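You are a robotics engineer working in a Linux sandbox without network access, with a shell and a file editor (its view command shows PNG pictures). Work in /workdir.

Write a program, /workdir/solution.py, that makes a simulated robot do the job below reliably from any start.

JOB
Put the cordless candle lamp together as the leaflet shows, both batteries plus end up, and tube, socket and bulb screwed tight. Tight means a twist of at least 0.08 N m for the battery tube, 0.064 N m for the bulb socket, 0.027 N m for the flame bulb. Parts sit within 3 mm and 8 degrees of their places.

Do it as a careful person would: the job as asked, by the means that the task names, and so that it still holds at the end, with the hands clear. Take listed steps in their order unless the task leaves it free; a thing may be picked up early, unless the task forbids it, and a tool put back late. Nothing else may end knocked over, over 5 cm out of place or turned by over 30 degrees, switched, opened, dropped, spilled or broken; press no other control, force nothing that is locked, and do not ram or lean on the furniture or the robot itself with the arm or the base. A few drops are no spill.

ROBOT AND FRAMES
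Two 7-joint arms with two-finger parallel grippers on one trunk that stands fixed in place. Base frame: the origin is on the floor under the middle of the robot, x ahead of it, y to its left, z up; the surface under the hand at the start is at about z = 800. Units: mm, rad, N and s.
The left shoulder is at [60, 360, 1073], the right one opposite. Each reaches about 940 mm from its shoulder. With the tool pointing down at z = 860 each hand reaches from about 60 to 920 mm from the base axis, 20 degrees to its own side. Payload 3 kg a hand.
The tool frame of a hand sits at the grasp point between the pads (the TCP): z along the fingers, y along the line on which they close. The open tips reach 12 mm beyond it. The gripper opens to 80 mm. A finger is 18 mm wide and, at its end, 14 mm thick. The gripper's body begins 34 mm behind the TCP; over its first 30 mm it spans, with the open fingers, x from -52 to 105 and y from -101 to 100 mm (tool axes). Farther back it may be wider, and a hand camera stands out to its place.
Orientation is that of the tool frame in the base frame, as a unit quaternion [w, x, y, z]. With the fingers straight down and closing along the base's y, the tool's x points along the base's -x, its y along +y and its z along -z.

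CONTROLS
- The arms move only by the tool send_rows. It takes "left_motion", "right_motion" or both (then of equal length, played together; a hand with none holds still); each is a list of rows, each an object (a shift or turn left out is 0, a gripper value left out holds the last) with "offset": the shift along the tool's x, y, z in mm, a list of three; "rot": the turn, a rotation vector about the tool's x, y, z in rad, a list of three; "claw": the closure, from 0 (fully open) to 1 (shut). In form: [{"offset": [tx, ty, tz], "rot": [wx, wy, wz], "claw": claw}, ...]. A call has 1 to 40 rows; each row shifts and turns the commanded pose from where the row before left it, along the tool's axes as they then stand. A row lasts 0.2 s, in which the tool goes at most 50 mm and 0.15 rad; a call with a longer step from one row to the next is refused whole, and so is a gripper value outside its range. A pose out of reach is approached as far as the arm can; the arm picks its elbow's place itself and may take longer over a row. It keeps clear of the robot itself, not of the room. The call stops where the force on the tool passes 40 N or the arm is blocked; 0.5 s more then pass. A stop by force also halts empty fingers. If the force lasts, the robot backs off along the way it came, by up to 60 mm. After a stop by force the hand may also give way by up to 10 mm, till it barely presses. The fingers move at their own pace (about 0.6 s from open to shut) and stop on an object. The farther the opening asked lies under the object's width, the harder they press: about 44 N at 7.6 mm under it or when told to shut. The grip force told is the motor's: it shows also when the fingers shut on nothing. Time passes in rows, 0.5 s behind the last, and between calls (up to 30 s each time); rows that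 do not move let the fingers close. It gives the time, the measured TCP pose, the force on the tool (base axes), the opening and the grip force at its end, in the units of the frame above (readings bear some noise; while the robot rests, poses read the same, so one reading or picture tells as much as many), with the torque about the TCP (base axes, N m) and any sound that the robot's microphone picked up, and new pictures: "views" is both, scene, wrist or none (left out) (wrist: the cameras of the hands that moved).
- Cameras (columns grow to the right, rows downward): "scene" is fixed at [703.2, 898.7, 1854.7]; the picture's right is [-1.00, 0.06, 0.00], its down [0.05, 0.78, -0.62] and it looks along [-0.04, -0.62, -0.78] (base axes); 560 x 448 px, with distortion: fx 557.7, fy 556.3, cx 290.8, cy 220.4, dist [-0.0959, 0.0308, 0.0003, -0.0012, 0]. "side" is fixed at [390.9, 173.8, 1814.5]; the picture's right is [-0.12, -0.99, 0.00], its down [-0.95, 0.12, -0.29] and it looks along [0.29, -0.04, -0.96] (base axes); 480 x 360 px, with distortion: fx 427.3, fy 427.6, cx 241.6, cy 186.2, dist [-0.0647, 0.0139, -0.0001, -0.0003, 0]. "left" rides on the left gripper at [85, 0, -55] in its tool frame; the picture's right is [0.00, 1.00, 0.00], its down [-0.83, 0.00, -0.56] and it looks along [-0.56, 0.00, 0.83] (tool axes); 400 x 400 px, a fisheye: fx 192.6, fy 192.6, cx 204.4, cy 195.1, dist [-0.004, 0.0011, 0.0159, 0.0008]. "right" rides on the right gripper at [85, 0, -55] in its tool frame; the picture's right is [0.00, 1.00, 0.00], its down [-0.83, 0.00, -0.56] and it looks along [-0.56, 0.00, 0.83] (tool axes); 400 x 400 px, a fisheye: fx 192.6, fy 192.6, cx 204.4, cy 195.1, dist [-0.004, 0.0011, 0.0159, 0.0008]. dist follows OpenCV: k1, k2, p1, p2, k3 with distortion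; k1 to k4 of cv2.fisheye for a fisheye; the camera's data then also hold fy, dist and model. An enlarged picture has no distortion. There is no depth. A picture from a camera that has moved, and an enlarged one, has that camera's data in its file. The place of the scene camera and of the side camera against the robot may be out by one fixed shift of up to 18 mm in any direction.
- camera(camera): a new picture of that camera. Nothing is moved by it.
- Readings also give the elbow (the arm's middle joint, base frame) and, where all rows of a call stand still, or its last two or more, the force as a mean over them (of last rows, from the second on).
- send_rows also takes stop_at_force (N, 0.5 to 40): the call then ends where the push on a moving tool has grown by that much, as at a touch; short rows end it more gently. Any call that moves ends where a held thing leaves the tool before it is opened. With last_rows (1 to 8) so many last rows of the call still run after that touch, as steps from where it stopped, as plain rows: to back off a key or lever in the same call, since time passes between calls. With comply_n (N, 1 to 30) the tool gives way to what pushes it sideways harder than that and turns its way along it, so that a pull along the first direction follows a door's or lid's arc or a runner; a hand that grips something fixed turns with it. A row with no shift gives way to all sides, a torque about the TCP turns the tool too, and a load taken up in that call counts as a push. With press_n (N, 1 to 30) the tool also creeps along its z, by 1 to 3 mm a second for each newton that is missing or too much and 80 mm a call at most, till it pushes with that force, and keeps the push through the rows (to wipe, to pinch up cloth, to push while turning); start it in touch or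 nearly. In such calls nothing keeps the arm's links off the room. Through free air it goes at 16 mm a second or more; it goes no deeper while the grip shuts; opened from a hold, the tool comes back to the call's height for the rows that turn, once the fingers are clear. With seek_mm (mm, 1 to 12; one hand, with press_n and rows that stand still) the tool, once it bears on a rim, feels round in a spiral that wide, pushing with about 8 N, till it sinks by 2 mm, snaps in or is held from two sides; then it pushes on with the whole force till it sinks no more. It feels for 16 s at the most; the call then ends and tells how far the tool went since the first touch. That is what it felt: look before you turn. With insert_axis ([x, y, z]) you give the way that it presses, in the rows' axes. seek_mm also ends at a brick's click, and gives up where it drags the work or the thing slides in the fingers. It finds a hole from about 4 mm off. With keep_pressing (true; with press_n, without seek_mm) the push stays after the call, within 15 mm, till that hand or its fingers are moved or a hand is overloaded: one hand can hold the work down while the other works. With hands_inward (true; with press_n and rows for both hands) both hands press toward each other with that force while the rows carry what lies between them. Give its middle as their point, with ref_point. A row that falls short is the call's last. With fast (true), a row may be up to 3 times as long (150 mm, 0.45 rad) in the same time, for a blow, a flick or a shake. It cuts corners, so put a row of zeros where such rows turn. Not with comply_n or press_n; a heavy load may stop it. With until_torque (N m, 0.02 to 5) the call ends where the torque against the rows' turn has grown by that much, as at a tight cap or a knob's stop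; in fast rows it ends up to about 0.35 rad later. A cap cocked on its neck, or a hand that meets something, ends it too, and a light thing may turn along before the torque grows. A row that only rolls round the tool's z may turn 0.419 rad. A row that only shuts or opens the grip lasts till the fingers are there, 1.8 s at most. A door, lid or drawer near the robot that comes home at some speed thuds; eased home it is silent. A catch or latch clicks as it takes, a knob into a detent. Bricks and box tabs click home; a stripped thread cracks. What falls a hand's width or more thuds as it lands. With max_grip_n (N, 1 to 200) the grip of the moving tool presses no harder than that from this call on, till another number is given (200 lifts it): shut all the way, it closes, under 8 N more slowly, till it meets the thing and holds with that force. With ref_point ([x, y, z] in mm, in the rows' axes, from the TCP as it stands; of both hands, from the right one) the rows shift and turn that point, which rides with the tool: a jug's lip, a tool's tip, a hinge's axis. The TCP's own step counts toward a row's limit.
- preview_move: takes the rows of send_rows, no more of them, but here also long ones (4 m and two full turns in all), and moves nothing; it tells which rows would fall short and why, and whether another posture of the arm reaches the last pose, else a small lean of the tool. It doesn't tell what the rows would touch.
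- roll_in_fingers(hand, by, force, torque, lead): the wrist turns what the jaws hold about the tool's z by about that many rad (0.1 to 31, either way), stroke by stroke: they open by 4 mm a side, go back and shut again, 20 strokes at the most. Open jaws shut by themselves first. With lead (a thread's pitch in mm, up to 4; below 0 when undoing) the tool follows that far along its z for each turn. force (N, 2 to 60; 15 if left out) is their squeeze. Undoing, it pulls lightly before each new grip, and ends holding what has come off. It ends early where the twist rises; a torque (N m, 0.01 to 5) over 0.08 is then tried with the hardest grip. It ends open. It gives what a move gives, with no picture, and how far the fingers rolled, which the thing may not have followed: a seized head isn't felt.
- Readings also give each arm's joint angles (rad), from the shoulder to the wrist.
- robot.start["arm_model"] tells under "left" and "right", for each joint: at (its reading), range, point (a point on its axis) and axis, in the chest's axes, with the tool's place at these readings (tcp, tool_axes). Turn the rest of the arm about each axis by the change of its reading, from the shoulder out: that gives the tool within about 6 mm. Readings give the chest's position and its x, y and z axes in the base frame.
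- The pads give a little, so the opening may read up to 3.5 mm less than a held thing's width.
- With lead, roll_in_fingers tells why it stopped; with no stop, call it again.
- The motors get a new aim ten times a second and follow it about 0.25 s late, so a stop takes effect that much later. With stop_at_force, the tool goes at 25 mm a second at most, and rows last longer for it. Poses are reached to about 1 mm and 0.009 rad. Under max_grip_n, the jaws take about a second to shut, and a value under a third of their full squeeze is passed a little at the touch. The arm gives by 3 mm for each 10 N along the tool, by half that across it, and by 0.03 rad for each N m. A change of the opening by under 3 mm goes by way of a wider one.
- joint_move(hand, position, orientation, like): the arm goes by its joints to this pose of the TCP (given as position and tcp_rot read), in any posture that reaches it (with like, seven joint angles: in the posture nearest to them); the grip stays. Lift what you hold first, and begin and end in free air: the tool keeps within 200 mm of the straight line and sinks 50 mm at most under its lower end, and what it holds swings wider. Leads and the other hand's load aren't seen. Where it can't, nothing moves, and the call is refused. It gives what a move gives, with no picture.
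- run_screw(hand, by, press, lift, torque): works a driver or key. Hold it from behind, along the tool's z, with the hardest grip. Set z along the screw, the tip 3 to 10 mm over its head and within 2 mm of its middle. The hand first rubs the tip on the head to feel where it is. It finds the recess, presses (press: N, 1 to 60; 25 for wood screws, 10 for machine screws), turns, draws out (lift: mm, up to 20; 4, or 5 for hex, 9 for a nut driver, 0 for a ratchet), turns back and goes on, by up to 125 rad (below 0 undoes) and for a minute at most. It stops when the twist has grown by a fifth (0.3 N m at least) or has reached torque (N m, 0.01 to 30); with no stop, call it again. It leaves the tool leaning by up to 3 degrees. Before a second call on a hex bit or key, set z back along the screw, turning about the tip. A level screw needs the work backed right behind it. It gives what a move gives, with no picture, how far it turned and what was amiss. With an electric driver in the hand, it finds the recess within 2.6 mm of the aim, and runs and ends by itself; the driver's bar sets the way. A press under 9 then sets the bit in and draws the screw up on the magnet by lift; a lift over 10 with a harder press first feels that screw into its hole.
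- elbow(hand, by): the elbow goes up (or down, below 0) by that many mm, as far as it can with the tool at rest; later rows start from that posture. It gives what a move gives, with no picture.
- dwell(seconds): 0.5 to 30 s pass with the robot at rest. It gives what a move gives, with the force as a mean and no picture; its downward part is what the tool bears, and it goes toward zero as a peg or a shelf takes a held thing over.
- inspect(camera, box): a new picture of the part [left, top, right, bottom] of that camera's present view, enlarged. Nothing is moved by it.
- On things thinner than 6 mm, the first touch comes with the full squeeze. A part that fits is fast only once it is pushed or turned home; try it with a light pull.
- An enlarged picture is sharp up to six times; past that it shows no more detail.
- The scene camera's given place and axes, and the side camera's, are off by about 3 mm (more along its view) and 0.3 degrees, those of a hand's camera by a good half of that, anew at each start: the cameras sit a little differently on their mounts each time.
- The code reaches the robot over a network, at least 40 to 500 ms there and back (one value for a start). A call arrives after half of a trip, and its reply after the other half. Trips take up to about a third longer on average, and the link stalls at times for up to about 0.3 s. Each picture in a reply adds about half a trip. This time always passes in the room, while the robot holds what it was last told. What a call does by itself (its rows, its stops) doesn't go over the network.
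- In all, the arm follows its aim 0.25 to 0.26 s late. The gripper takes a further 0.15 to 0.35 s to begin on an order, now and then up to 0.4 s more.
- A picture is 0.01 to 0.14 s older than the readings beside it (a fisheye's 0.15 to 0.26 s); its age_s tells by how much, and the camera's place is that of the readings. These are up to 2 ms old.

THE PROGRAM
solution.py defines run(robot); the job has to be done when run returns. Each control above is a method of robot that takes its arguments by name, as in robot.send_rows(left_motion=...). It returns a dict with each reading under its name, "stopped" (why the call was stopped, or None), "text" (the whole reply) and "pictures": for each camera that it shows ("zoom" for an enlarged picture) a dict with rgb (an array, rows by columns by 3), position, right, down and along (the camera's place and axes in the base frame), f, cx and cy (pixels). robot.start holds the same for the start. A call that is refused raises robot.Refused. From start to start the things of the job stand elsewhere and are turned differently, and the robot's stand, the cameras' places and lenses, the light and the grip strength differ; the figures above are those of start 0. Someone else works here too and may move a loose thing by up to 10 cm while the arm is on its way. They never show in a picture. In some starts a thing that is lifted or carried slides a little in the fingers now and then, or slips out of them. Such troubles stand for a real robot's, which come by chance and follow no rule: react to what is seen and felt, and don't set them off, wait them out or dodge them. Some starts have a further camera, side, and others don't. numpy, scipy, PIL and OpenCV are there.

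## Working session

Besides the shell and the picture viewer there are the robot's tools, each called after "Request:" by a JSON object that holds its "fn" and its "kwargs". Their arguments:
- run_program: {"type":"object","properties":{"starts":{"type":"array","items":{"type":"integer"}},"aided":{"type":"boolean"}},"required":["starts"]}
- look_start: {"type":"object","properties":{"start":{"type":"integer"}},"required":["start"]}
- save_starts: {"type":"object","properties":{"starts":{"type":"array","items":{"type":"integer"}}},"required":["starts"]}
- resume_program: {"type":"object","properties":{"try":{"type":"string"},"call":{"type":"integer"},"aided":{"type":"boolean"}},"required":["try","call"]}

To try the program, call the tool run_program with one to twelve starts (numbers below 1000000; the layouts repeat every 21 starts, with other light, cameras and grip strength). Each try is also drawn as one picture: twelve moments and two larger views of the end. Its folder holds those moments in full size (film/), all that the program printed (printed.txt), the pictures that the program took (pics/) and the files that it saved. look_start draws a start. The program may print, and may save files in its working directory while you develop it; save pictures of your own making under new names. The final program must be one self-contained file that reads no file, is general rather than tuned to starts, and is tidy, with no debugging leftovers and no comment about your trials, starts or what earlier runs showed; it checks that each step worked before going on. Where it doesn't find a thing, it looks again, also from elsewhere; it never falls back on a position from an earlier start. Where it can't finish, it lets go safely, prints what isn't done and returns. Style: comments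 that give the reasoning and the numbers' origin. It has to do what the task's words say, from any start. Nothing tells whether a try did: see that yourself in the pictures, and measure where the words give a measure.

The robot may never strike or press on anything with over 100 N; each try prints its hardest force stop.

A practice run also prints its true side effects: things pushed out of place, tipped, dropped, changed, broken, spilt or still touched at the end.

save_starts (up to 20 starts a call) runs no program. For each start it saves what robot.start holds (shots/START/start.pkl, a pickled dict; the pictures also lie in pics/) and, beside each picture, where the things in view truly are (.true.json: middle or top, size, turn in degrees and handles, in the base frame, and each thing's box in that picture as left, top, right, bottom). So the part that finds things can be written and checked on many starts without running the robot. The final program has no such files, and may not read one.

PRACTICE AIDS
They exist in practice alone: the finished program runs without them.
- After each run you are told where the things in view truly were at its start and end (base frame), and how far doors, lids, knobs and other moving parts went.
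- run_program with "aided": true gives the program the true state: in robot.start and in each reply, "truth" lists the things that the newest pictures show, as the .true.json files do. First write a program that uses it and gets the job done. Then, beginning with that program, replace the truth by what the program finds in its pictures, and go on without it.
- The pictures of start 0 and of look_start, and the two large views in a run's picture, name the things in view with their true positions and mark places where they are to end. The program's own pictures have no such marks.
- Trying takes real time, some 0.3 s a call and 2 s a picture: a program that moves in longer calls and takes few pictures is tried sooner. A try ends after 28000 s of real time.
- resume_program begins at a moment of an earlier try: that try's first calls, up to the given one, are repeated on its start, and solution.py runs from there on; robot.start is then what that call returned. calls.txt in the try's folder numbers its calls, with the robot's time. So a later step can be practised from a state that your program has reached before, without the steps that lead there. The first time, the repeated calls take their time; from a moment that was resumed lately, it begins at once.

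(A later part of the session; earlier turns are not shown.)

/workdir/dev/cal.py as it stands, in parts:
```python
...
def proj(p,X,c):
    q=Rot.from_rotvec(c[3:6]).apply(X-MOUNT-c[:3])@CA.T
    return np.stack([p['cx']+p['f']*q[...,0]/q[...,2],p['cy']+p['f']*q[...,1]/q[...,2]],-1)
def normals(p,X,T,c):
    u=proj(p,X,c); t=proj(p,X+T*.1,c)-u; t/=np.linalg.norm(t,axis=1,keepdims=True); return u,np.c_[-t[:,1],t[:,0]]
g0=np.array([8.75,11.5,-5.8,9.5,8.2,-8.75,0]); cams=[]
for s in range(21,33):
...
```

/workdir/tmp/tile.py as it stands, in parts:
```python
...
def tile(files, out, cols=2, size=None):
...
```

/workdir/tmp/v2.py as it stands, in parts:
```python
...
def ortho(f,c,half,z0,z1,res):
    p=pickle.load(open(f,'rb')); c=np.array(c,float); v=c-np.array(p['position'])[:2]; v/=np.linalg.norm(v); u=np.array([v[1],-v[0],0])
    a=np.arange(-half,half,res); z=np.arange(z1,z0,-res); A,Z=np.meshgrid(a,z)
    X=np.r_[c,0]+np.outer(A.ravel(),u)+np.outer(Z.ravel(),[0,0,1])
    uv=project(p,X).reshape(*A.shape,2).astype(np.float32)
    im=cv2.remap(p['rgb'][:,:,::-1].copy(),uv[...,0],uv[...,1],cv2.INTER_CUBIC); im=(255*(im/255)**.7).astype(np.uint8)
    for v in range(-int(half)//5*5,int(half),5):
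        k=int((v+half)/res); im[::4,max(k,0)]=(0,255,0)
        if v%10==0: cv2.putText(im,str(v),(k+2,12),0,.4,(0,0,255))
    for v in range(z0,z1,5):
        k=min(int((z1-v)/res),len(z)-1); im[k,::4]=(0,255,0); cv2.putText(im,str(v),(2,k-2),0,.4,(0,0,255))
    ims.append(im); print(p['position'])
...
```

View /workdir/tmp/a.png

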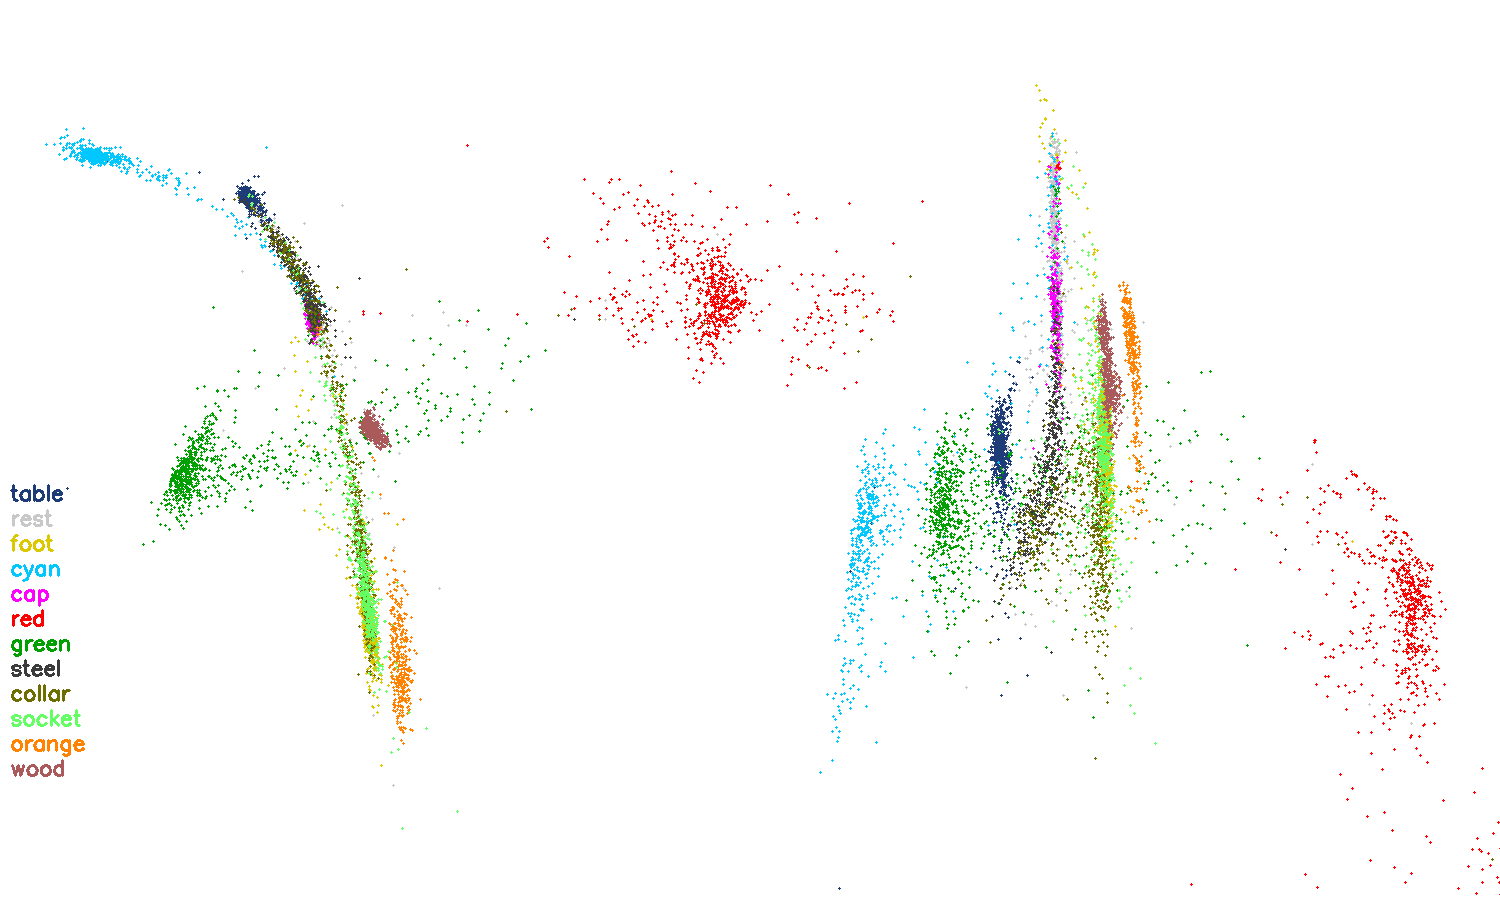

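```bash
mkdir -p /workdir/src; cd /workdir; cat > src/0_head.py <<'E'
"""Put the cordless candle lamp together in the order of its leaflet.

The hand cameras find the parts on the sideboard. Each part is gripped, measured in the
fingers, set on the lamp by touch, screwed tight where it has a thread, and then looked at.
All lengths are in mm, angles in rad, forces in N and torques in N m.
"""
import itertools
from dataclasses import dataclass, replace

import cv2
import numpy as np
from scipy.spatial.transform import Rotation

TABLE = 800.0                      # height of the sideboard's top, from the task
UP = np.array([0.0, 0.0, 1.0])


class Trouble(Exception):
    """A step did not work out; the text says what was seen or felt."""


def unit(vector):
    return vector / np.maximum(np.linalg.norm(vector, axis=-1, keepdims=True), 1e-9)


def turn(rotation_vector):
    return Rotation.from_rotvec(rotation_vector).as_matrix()


def heading(angle):
    return np.array([np.cos(angle), np.sin(angle), 0.0])


def grid(*axes):
    """All combinations of the given values, one to a row."""
    return np.stack(np.meshgrid(*axes, indexing="ij"), -1).reshape(-1, len(axes))


def span(reach, step):
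    """Values from -reach to reach, zero among them, at most a step apart."""
    count = int(np.ceil(reach / step))
    return np.linspace(-reach, reach, 2 * count + 1)


# ---------------------------------------------------------------------------------------------
# The parts
# ---------------------------------------------------------------------------------------------

# Colours are bits, so that a surface can allow several. Upright metal mirrors the blue top and
# the room, which takes it anywhere between brass, olive and grey.
BLUE, CYAN, GREY, BRASS, WOOD, AMBER, GREEN, RED = (1 << bit for bit in range(8))
METAL = BRASS | GREY | GREEN
ANY = 255


@dataclass(frozen=True)
class Kind:
    """A part's shape: all of them are round about one axis. Heights count from its lower end."""
    name: str
    outline: tuple      # (height, radius, colour of the stretch that ends here), bottom to top
    rims: tuple         # (height, radius) of the circles that show as sharp edges
    bore: float         # radius of the opening in its upper end
    mark: tuple         # (colour, height) of the patch by which it is spotted
    grip: float         # height at which the pads' middle takes it
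    seat: float         # height of its lower end over the table in the finished lamp
    meets: float        # that height where it would first bear on the lamp if badly aimed
    pitch: float = 0.0  # of its thread, if it has one

    @property
    def height(self):
        return self.outline[-1][0]

    @property
    def widest(self):
        return max(point[1] for point in self.outline)

    def radius(self, height):
        heights, radii, _ = zip(*self.outline)
        return np.interp(height, heights, radii, left=0.0, right=0.0)


# Sizes were measured on enlarged side views of the parts, seats and pitches on the built lamp.
FOOT = Kind("foot",
            ((0, 47, METAL), (4, 47, METAL), (7, 43, BRASS), (16, 16, BRASS), (22, 12.5, BRASS),
             (27, 17, BRASS), (30, 17, BRASS), (30.1, 3.7, BRASS), (40, 3.7, BRASS)),
            ((4, 47), (30, 17), (40, 3.7)), 0.0, (BRASS, 10), 28.5, 0.0, 0.0)
TUBE = Kind("battery tube",
            ((0, 16, METAL), (13.9, 16, METAL), (14, 16, BRASS), (14.1, 9.5, BRASS), (120, 9.5, GREY)),
            ((0, 16), (14, 16), (120, 9.3), (120, 8)), 8.0, (BRASS, 14), 107, 30.0, 40.0, 1.25)
BATTERY = Kind("battery",
               ((0, 7, CYAN), (36, 7, CYAN), (48.5, 7, GREY), (48.6, 2.5, GREY), (50, 2.5, GREY)),
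               ((0, 7), (36, 7), (48.5, 7)), 0.0, (CYAN, 16), 43, 48.0, 150.0)
SLEEVE = Kind("candle sleeve",
              ((0, 12.5, RED), (96, 12.5, RED)),
              ((0, 12.5), (96, 12.5), (96, 10.5)), 10.5, (RED, 48), 84, 44.0, 150.0)
RING = Kind("holly ring",
            ((0, 23, GREEN), (4, 26, GREEN), (11, 26, GREEN), (15, 22, GREEN | RED)),
            ((4, 26), (11, 26), (14, 13.5), (0, 13.5)), 13.5, (GREEN, 11), 10.5, 44.0, 140.0)
SOCKET = Kind("bulb socket",
              ((0, 13, METAL), (18, 13, METAL), (22, 9, BRASS)),
              ((0, 13), (18, 13), (22, 9), (22, 5.5)), 5.5, (BRASS, 20), 11, 143.0, 150.0, 1.0)
BULB = Kind("flame bulb",
            ((0, 2.2, METAL), (3, 4.5, METAL), (12.5, 4.6, GREY), (20, 8.5, AMBER), (27, 10.5, AMBER),
             (34, 10, AMBER), (43, 7, AMBER), (52, 3.3, AMBER), (59, 0.4, AMBER)),
            ((3, 4.5), (12.5, 4.6)), 0.0, (AMBER, 32), 26.5, 154.5, 165.0, 1.8)

LEAFLET_ORDER = (FOOT, TUBE, BATTERY, BATTERY, SLEEVE, RING, SOCKET, BULB)


@dataclass(frozen=True, eq=False)
class Part:
    """A part in some pose: the middle of its lower end, and its axis toward the upper end."""
    kind: Kind
    base: np.ndarray
    axis: np.ndarray

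    def at(self, height):
        return self.base + np.multiply.outer(height, self.axis)

    @property
    def middle(self):
        return self.at(self.kind.height / 2)

    @property
    def upright(self):
        return self.axis[2] > 0.98

    def shifted(self, shift):
        return replace(self, base=self.base + shift)

    def carried(self, position, rotation):
        """The same part, given in a tool's frame, in the frame in which the tool has this pose."""
        return Part(self.kind, position + rotation @ self.base, rotation @ self.axis)

    def seen_from(self, position, rotation):
        return Part(self.kind, (self.base - position) @ rotation, self.axis @ rotation)

    def spokes(self, angles, toward=(1.0, 0.01, 0.02)):
        """Unit vectors square to the axis, at these angles from the side that faces `toward`."""
        second = unit(np.cross(self.axis, toward))
        first = np.cross(second, self.axis)
        return np.multiply.outer(np.cos(angles), first) + np.multiply.outer(np.sin(angles), second)

    def circle(self, height, radius, count=20):
        return self.at(height) + radius * self.spokes(np.arange(count) * 2 * np.pi / count)

    def skin(self):
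        """Points on the surface, about 9 mm apart: closer than the thinnest piece of a hand."""
        heights = np.union1d([point[0] for point in self.kind.outline], np.arange(0, self.kind.height, 9.0))
        return np.vstack([self.circle(height, radius, max(8, int(0.7 * radius)))
                          for height, radius in zip(heights, self.kind.radius(heights))])

    def contains(self, points, margin=0.0):
        height = (points - self.base) @ self.axis
        return np.linalg.norm(points - self.at(height), axis=-1) < self.kind.radius(height) + margin


def standing(kind, x, y, height=0.0):
    return Part(kind, np.array([x, y, TABLE + height]), UP)

E
cat > src/1_vision.py <<'E'

# ---------------------------------------------------------------------------------------------
# Pictures
# ---------------------------------------------------------------------------------------------

CAMERA_PLACE = np.array([85.0, 0.0, -55.0])     # in the tool frame, from the task
CAMERA_AXES = unit(np.array([[0.0, 1.0, 0.0], [-0.8268, 0.0, -0.5625], [-0.5625, 0.0, 0.8268]]))

# Each colour is a short line in the plane (log red/green, log blue/green), with a width. The
# plane's origin is the sideboard's blue, which takes out the camera's cast and the light; the
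# lines were read off pixels of the parts themselves.
HUES = ((BLUE, (-0.03, 0.02), (0.03, -0.03), 0.07), (CYAN, (-0.30, 0.06), (-0.80, 0.15), 0.10),
        (GREY, (0.15, -0.17), (0.28, -0.38), 0.07), (BRASS, (0.36, -0.62), (0.50, -1.25), 0.06),
        (WOOD, (0.47, -0.58), (0.52, -0.64), 0.05), (AMBER, (0.57, -0.90), (0.62, -1.40), 0.05),
        (GREEN, (-0.30, -0.80), (-0.10, -0.50), 0.13), (GREEN, (-0.25, -0.75), (0.10, -0.70), 0.10),
        (RED, (1.20, -0.25), (2.40, -0.25), 0.25))
HUE_STEP, HUE_LIMIT = 0.02, 2.6


def hue_chart():
    """The colour of each cell of that plane: the nearest line's, counted in its widths."""
    steps = span(HUE_LIMIT, HUE_STEP)
    cells = grid(steps, steps)
    distances = []
    for _, start, end, width in HUES:
        along = np.subtract(end, start)
        share = np.clip((cells - start) @ along / (along @ along), 0, 1)
        distances.append(np.linalg.norm(cells - start - np.outer(share, along), axis=1) / width)
    chart = np.array([hue[0] for hue in HUES], np.uint8)[np.argmin(distances, 0)]
    return np.where(np.min(distances, 0) < 3, chart, 0).astype(np.uint8).reshape(len(steps), -1)


HUE_CHART = hue_chart()


def table_colour(picture):
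    """The median of the clearly blue pixels; the sideboard is the only large blue thing."""
    pixels = picture["rgb"].reshape(-1, 3) + 4.0
    blue = pixels[(pixels[:, 2] > 1.3 * pixels[:, 0]) & (pixels[:, 2] > 30)]
    if len(blue) < 0.03 * len(pixels):
        raise Trouble("the sideboard is not in view")
    return np.median(blue, axis=0)


class View:
    """A picture of a hand's camera, with the pose that the tool had when it was taken."""

    def __init__(self, picture, opening, mount_error=np.zeros(3), balance=None):
        self.picture = picture
        self.rgb = picture["rgb"].astype(np.float32)
        self.size = np.array(self.rgb.shape[1::-1])
        self.axes = np.array([picture["right"], picture["down"], picture["along"]], float)
        # The given place is the tool's pose with the nominal mount, so it tells that pose too.
        self.tool_rotation = Rotation.from_matrix(self.axes.T @ CAMERA_AXES).as_matrix()
        self.tool_position = np.array(picture["position"]) - self.tool_rotation @ CAMERA_PLACE
        self.eye = np.array(picture["position"]) + self.tool_rotation @ mount_error
        self.centre = np.array([picture["cx"], picture["cy"]])
        self.focal = np.array([picture["f"], picture.get("fy", picture["f"])])
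        self.lens = picture["dist"] if picture.get("model") == "fisheye" else None
        self.open = self.past_hand(opening)
        self.colours = None if balance is None else self.classify(balance)
        self.slopes = {}

    def bent(self, angle):
        """How far from the centre, in focal lengths, a ray at this angle to the axis lands."""
        if self.lens is None:
            return np.tan(np.minimum(angle, 1.5))
        return angle * (1 + sum(k * np.minimum(angle, 1.3) ** (2 * n + 2) for n, k in enumerate(self.lens)))

    def project(self, points):
        local = (points - self.eye) @ self.axes.T
        off = np.maximum(np.hypot(local[..., 0], local[..., 1]), 1e-9)
        scale = self.bent(np.arctan2(off, local[..., 2])) / off
        return self.centre + self.focal * local[..., :2] * scale[..., None]

    def on_level(self, pixels, z):
        """Where the rays of these pixels meet the level plane at height z."""
        flat = (pixels - self.centre) / self.focal
        angles = np.linspace(0, 1.4, 600)
        angle = np.interp(np.linalg.norm(flat, axis=-1, keepdims=True), self.bent(angles), angles)
        rays = np.concatenate([unit(flat) * np.sin(angle), np.cos(angle)], -1) @ self.axes
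        return self.eye + rays * (z - self.eye[2]) / np.minimum(rays[..., 2:], -1e-3)

    def pixel_size(self, point):
        pair = self.project(np.array([point, point + self.axes[0]]))
        return 1 / np.linalg.norm(pair[1] - pair[0])

    def read(self, image, points):
        """The pixels of an image of this view at these points in space, 0 outside it."""
        pixels = np.round(self.project(points)).astype(int)
        inside = ((pixels >= 0) & (pixels < self.size)).all(-1)
        pixels = np.clip(pixels, 0, self.size - 1)
        return image[pixels[..., 1], pixels[..., 0]] * inside

    def fill(self, image, points, value):
        """Paint the convex outline of some points."""
        pixels = np.clip(self.project(points), -4000, 4000)
        cv2.fillConvexPoly(image, cv2.convexHull(np.round(16 * pixels).astype(np.int32)), int(value), shift=4)

    def paint(self, image, part, value=None, swell=0.0):
        """Paint a part stretch by stretch, far end first, in its colours or with one value."""
        outline = part.kind.outline
        eye_height = (self.eye - part.base) @ part.axis
        stretches = sorted(zip(outline, outline[1:]), key=lambda ends: -abs(ends[0][0] + ends[1][0] - 2 * eye_height))
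        for low, high in stretches:
            ends = np.vstack([part.circle(height, radius + swell) for height, radius, _ in (low, high)])
            self.fill(image, ends, high[2] if value is None else value)
        if value is None and part.kind.bore and not 0 < eye_height < part.kind.height:
            self.fill(image, part.circle(np.clip(eye_height, 0, part.kind.height), part.kind.bore), ANY)

    def past_hand(self, opening):
        """The mask of the pixels that show the room, not the hand or the lens's black rim."""
        mask = np.ones(self.rgb.shape[:2], np.uint8)
        palm = [(22, 22, y, y + 20, -35, -35) for y in range(-110, 110, 20)]
        for box in [*finger_boxes(opening), *palm]:
            corners = grid(box[:2], box[2:4], box[4:])
            if box in palm:
                corners = np.vstack([corners, corners + (0, 0, -45)])
            self.fill(mask, self.tool_position + corners @ self.tool_rotation.T, 0)
        if self.lens is not None:
            mask[cv2.blur(self.rgb.max(2), (3, 3)) < 8] = 0
        return cv2.erode(mask, np.ones((3, 3), np.uint8))

    def hide(self, parts):
        """Leave out the pixels that these parts cover."""
        for part in parts:
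            self.paint(self.open, part, 0, swell=1.5)

    def classify(self, balance):
        logs = np.log((cv2.GaussianBlur(self.rgb, (0, 0), 0.6) + 4) / balance)
        cells = np.clip((logs - logs[..., 1:2] + HUE_LIMIT) / HUE_STEP + 0.5, 0, len(HUE_CHART) - 1).astype(int)
        return HUE_CHART[cells[..., 0], cells[..., 2]]

    def edge_strength(self, points, directions, blur):
        """From 0 to 1, how clear an edge runs along these directions at the points (any number
        of sets of them). A step of 12 grey levels counts half, so faint edges have their say."""
        blur = round(max(blur, 1.0), 1)
        if blur not in self.slopes:
            smooth = cv2.GaussianBlur(self.rgb, (0, 0), blur)
            across, down = (cv2.Sobel(smooth, cv2.CV_32F, x, 1 - x, scale=2.5 * blur / 8) for x in (1, 0))
            self.slopes[blur] = np.dstack([(across ** 2).mean(2), (across * down).mean(2), (down ** 2).mean(2)])
        pixels = self.project(points).astype(np.float32)
        middle = points[len(points) // 2]
        x, y = unit(self.project(middle + 0.1 * directions) - self.project(middle)).T
        xx, xy, yy = np.moveaxis(cv2.remap(self.slopes[blur], pixels, None, cv2.INTER_LINEAR), -1, 0)
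        crossing = np.maximum(xx * y * y - 2 * xy * x * y + yy * x * x, 0)
        step = np.maximum(np.sqrt(crossing) - np.sqrt(np.maximum(xx + yy - crossing, 0)), 0)
        return step / (step + 12)


def edges_of(parts, view):
    """Points and directions of the rims and flanks that the view sees of these parts."""
    points, directions = [], []
    for part in parts:
        to_eye = view.eye - part.base
        eye_height = to_eye @ part.axis
        eye_distance = max(np.linalg.norm(view.eye - part.at(eye_height)), 1e-3)
        for height, radius in part.kind.rims:
            spokes = part.spokes(np.linspace(0, 2 * np.pi, int(np.clip(4 * radius, 16, 90)), endpoint=False), to_eye)
            points.append(part.at(height) + radius * spokes)
            directions.append(np.cross(part.axis, spokes))
        for (low, low_radius, _), (high, high_radius, _) in zip(part.kind.outline, part.kind.outline[1:]):
            slope = (high_radius - low_radius) / (high - low)
            grazing = (low_radius + slope * (eye_height - low)) / eye_distance
            heights = np.arange(low + 1, high, 2.0)
            if abs(grazing) < 0.95 and len(heights):
                for spoke in part.spokes(np.arccos(grazing) * np.array([-1, 1]), to_eye):
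                    points.append(part.at(heights) + np.outer(part.kind.radius(heights), spoke))
                    directions.append(np.tile(unit(part.axis + slope * spoke), (len(heights), 1)))
    points, directions = np.vstack(points), np.vstack(directions)
    sight_lines = points + np.multiply.outer(np.geomspace(0.7, 150, 30), unit(view.eye - points))
    seen = view.read(view.open, points) > 0
    for part in parts:
        seen &= ~part.contains(sight_lines, -0.3).any(0)
    return points[seen], directions[seen]


def align(view, edges, reach, finest=0.2):
    """Fit a model to the picture's edges by searching grids that get ever finer.

    edges(values) gives the model's points and directions, and how each value moves the points.
    Each value is searched as far as its reach. Returns the values and the mean edge strength.
    """
    reach = np.array(reach, float)
    values = np.zeros(len(reach))
    while True:
        points, directions, motions = edges(values)
        if len(points) < 12:
            return values, 0.0
        step = max(reach.max() / (12 if len(reach) < 3 else 6), finest / 2)
        trials = grid(*(span(one, step) for one in reach))
        blur = max(0.8 * step, finest) / view.pixel_size(points.mean(0))
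        scores = view.edge_strength(points + np.tensordot(trials, motions, 1), directions, blur).mean(1)
        values = values + trials[scores.argmax()]
        if step <= finest / 2:
            return values, scores.max()
        reach = np.minimum(reach, 2 * step)


def sliding(points, directions):
    return np.array([np.tile(direction, (len(points), 1)) for direction in directions])


def fit_shift(view, parts, directions, reach):
    """The shift along these directions that lays the parts' edges best on the picture."""
    def edges(values):
        points, along = edges_of([part.shifted(values @ directions) for part in parts], view)
        return points, along, sliding(points, directions)

    directions = np.array(directions, float)
    values, strength = align(view, edges, np.ones(len(directions)) * reach)
    return values @ directions, strength


def fit_swing(view, part, pivot, normal, reach):
    """Fit a part that can move in one plane: along itself, across itself and round a pivot."""
    lever = max(np.linalg.norm(part.at(np.array([0, part.kind.height])) - pivot, axis=1).max(), 20)
    directions = np.array([part.axis, np.cross(normal, part.axis)])

    def moved(values):
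        swing = turn(normal * values[2] / lever)
        return Part(part.kind, pivot + swing @ (part.base - pivot) + values[:2] @ directions, swing @ part.axis)

    def edges(values):
        points, along = edges_of([moved(values)], view)
        return points, along, np.array([*sliding(points, directions), np.cross(normal, points - pivot) / lever])

    values, strength = align(view, edges, (reach[0], reach[1], reach[2] * lever))
    return moved(values), strength


def find_mount_error(view):
    """How far the camera sits from its nominal place, from the pads of the fully open hand.

    The lines are the pad's sharp borders in the tool frame, as the mean of many cameras has them.
    """
    lines = np.array([[(8.3, 50.1, -4.5), (8.3, 50.1, 6)], [(8.3, 41.5, 10), (8.3, 48.5, 10)],
                      [(7, 48.4, -6), (-7, 48.4, -6)], [(-8.3, 41.5, -6), (-8.3, 47, -6)],
                      [(-8.3, 40, -5), (-8.3, 40, -1)]])
    lines = np.vstack([lines, lines * (1, -1, 1)]) @ view.tool_rotation.T
    points = view.tool_position + np.linspace(lines[:, 0], lines[:, 1], 8).reshape(-1, 3)
    directions = np.tile(unit(lines[:, 1] - lines[:, 0]), (8, 1))
    axes = view.tool_rotation.T
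    return align(view, lambda error: (points - error @ axes, directions, -sliding(points, axes)), (6, 6, 6), 0.1)


def likeness(part, view):
    """How well the picture's colours bear a part out, and how much of it the view could show.

    The first is the share of its outline that has the right colour, less the share of a 3 mm
    band around it that has the part's mark too: a patch of something larger is not the part.
    """
    corners = view.project(np.vstack([part.circle(height, part.kind.widest + 3, 8) for height in (0, part.kind.height)]))
    low, high = np.clip([corners.min(0) - 2, corners.max(0) + 3], 0, view.size).astype(int)
    shown = view.read(view.open, part.skin()).mean()
    if shown < 0.15 or (high - low).min() < 3:
        return 0.0, 0.0
    window = np.s_[low[1]:high[1], low[0]:high[0]]
    canvas = np.zeros_like(view.open)
    view.paint(canvas, part)
    expected, colours, seen = canvas[window], view.colours[window], view.open[window] > 0
    width = 2 * int(np.clip(3 / view.pixel_size(part.middle), 2, 12)) + 1
    band = (cv2.dilate(expected, np.ones((width, width), np.uint8)) > 0) & (expected == 0) & seen
    hits, weights = [0.0], [1e-9]
    for colour in set(np.unique(expected[seen])) - {0, ANY}:
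        patch = colours[(expected == colour) & seen]
        hits.append(np.mean(patch & colour > 0))
        weights.append(np.sqrt(len(patch)))
    spill = np.mean(colours[band] == part.kind.mark[0]) if band.any() else 0.0
    return np.average(hits, weights=weights) - spill, shown


def patches(view, colour, z):
    """Middles and areas of the picture's patches of one colour, taken to lie at height z."""
    mask = ((view.colours == colour) & (view.open > 0)).astype(np.uint8)
    mask = cv2.morphologyEx(mask, cv2.MORPH_CLOSE, np.ones((3, 3), np.uint8))
    _, _, stats, middles = cv2.connectedComponentsWithStats(mask)
    for pixels, middle in zip(stats[1:, cv2.CC_STAT_AREA], middles[1:]):
        if pixels >= 6:
            point = view.on_level(middle, z)
            yield point, pixels * view.pixel_size(point) ** 2

E
cat > src/2_hand.py <<'E'

def finger_boxes(opening):
    """Tip and shank of both fingers as (x, x, y, y, z, z) in the tool frame, from side views."""
    inner = opening / 2
    return [(-x, x, *sorted((side * (inner + near), side * (inner + far))), back, front)
            for side in (-1, 1) for x, near, far, back, front in ((10, 0, 15, -7, 12), (13, 8, 27, -36, -7))]
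E
cat > tmp/t_cal.py <<'E'
import glob,pickle,time
exec(''.join(open(f).read() for f in sorted(glob.glob('src/[0-2]*.py'))))
np.set_printoptions(precision=2,suppress=True,linewidth=200)
cams=pickle.load(open('tmp/cams.pkl','rb'))
for s in (21,22,23,24,25,26):
    D=pickle.load(open(f'runs/013_start{s}/data.pkl','rb'))
    for k,i in enumerate((0,9)):
        t=time.time(); print(s,find_mount_error(View(D[i]['pic'],80)),cams[s,k][:3],round(time.time()-t,2))
for f in sorted(glob.glob('runs/015*/data.pkl')):
    D=pickle.load(open(f,'rb'))
    for i in (0,7): 
        a=find_mount_error(View(D[i]['pic'],80)); b=find_mount_error(View(D[i+3]['pic'],80)); print(f[9:16],a[0]-b[0],b[0],round(a[1],2),round(b[1],2))
E
python tmp/t_cal.py
```

```text
21 (array([-0.56,  0.6 , -0.56]), np.float64(0.8564237662027704)) [-0.35  0.34 -0.29] 0.22
21 (array([ 0.76,  1.33, -1.67]), np.float64(0.8560248268121804)) [ 1.02  1.1  -1.27] 0.27
22 (array([-0.51,  0.67, -2.09]), np.float64(0.8041198117386271)) [-0.34  0.45 -1.71] 0.23
22 (array([ 2.22, -0.16, -1.38]), np.float64(0.8425006992662987)) [ 2.58 -0.32 -1.11] 0.19
23 (array([-0.29,  1.56, -1.27]), np.float64(0.8575118113258366)) [-0.03  1.34 -1.02] 0.2
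23 (array([ 1.76,  1.09, -2.53]), np.float64(0.833253475691024)) [ 1.93  0.9  -2.22] 0.2
24 (array([-2.51, -1.04,  0.73]), np.float64(0.8435642022897124)) [-2.37 -1.24  1.  ] 0.2
24 (array([ 0.07,  1.87, -2.  ]), np.float64(0.7986356854118462)) [ 0.71  1.91 -1.73] 0.21
25 (array([0.  , 2.56, 0.73]), np.float64(0.8486152084513737)) [0.19 2.31 1.07] 0.26
25 (array([0.  , 0.89, 0.27]), np.float64(0.8335042086359821)) [0.16 0.68 0.5 ] 0.26
26 (array([1.8 , 1.18, 0.38]), np.float64(0.8673846842350471)) [2.11 0.96 0.6 ] 0.25
26 (array([-0.87, -0.38,  1.6 ]), np.float64(0.8649165629889504)) [-0.76 -0.61  1.93] 0.26
start33 [-0.16  0.16 -0.13] [ 0.44  0.   -0.27] 0.83 0.84
start33 [-0.24  0.33 -0.13] [ 3.44  1.29 -2.  ] 0.77 0.8
start34 [-0.11  0.11 -0.22] [ 0.44 -0.4   0.  ] 0.81 0.84
start34 [-0.11  0.11 -0.11] [0.8  0.16 0.49] 0.84 0.86
start35 [ 0.    0.16 -0.24] [-0.31  1.07  1.49] 0.86 0.87
start35 [-0.09  0.    0.04] [ 0.56 -0.44 -3.11] 0.84 0.87
start36 [-0.16  0.11 -0.27] [ 2.24  1.16 -0.96] 0.85 0.87
start36 [-0.13  0.22 -0.42] [ 2.47  0.62 -2.51] 0.81 0.83
start37 [-0.2   0.16 -0.24] [ 1.36  1.29 -3.31] 0.82 0.84
start37 [ 0.    0.2  -0.33] [ 0.73 -1.33 -2.18] 0.82 0.83
start38 [-0.11  0.16 -0.22] [ 1.58  0.56 -1.07] 0.82 0.84
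start38 [-0.16  0.18 -0.22] [0.73 1.22 0.71] 0.83 0.85
start39 [-0.31  0.11 -0.18] [ 0.04 -1.    0.4 ] 0.86 0.87
start39 [-0.11  0.13 -0.13] [-0.13  1.04  0.87] 0.83 0.87
start40 [-0.09  0.16 -0.16] [ 0.76  0.73 -0.11] 0.83 0.85
start40 [-0.16  0.16 -0.22] [-1.51  0.51  2.78] 0.8 0.84
start43 [-0.2   0.16 -0.22] [ 0.6  -0.82  1.  ] 0.82 0.82
start43 [-0.2   0.27 -0.18] [ 1.42 -0.93 -3.38] 0.82 0.83
start45 [-0.16  0.18 -0.18] [-1.38  1.33  3.56] 0.84 0.87
start45 [-0.09  0.18 -0.18] [1.64 0.27 0.84] 0.84 0.87
```

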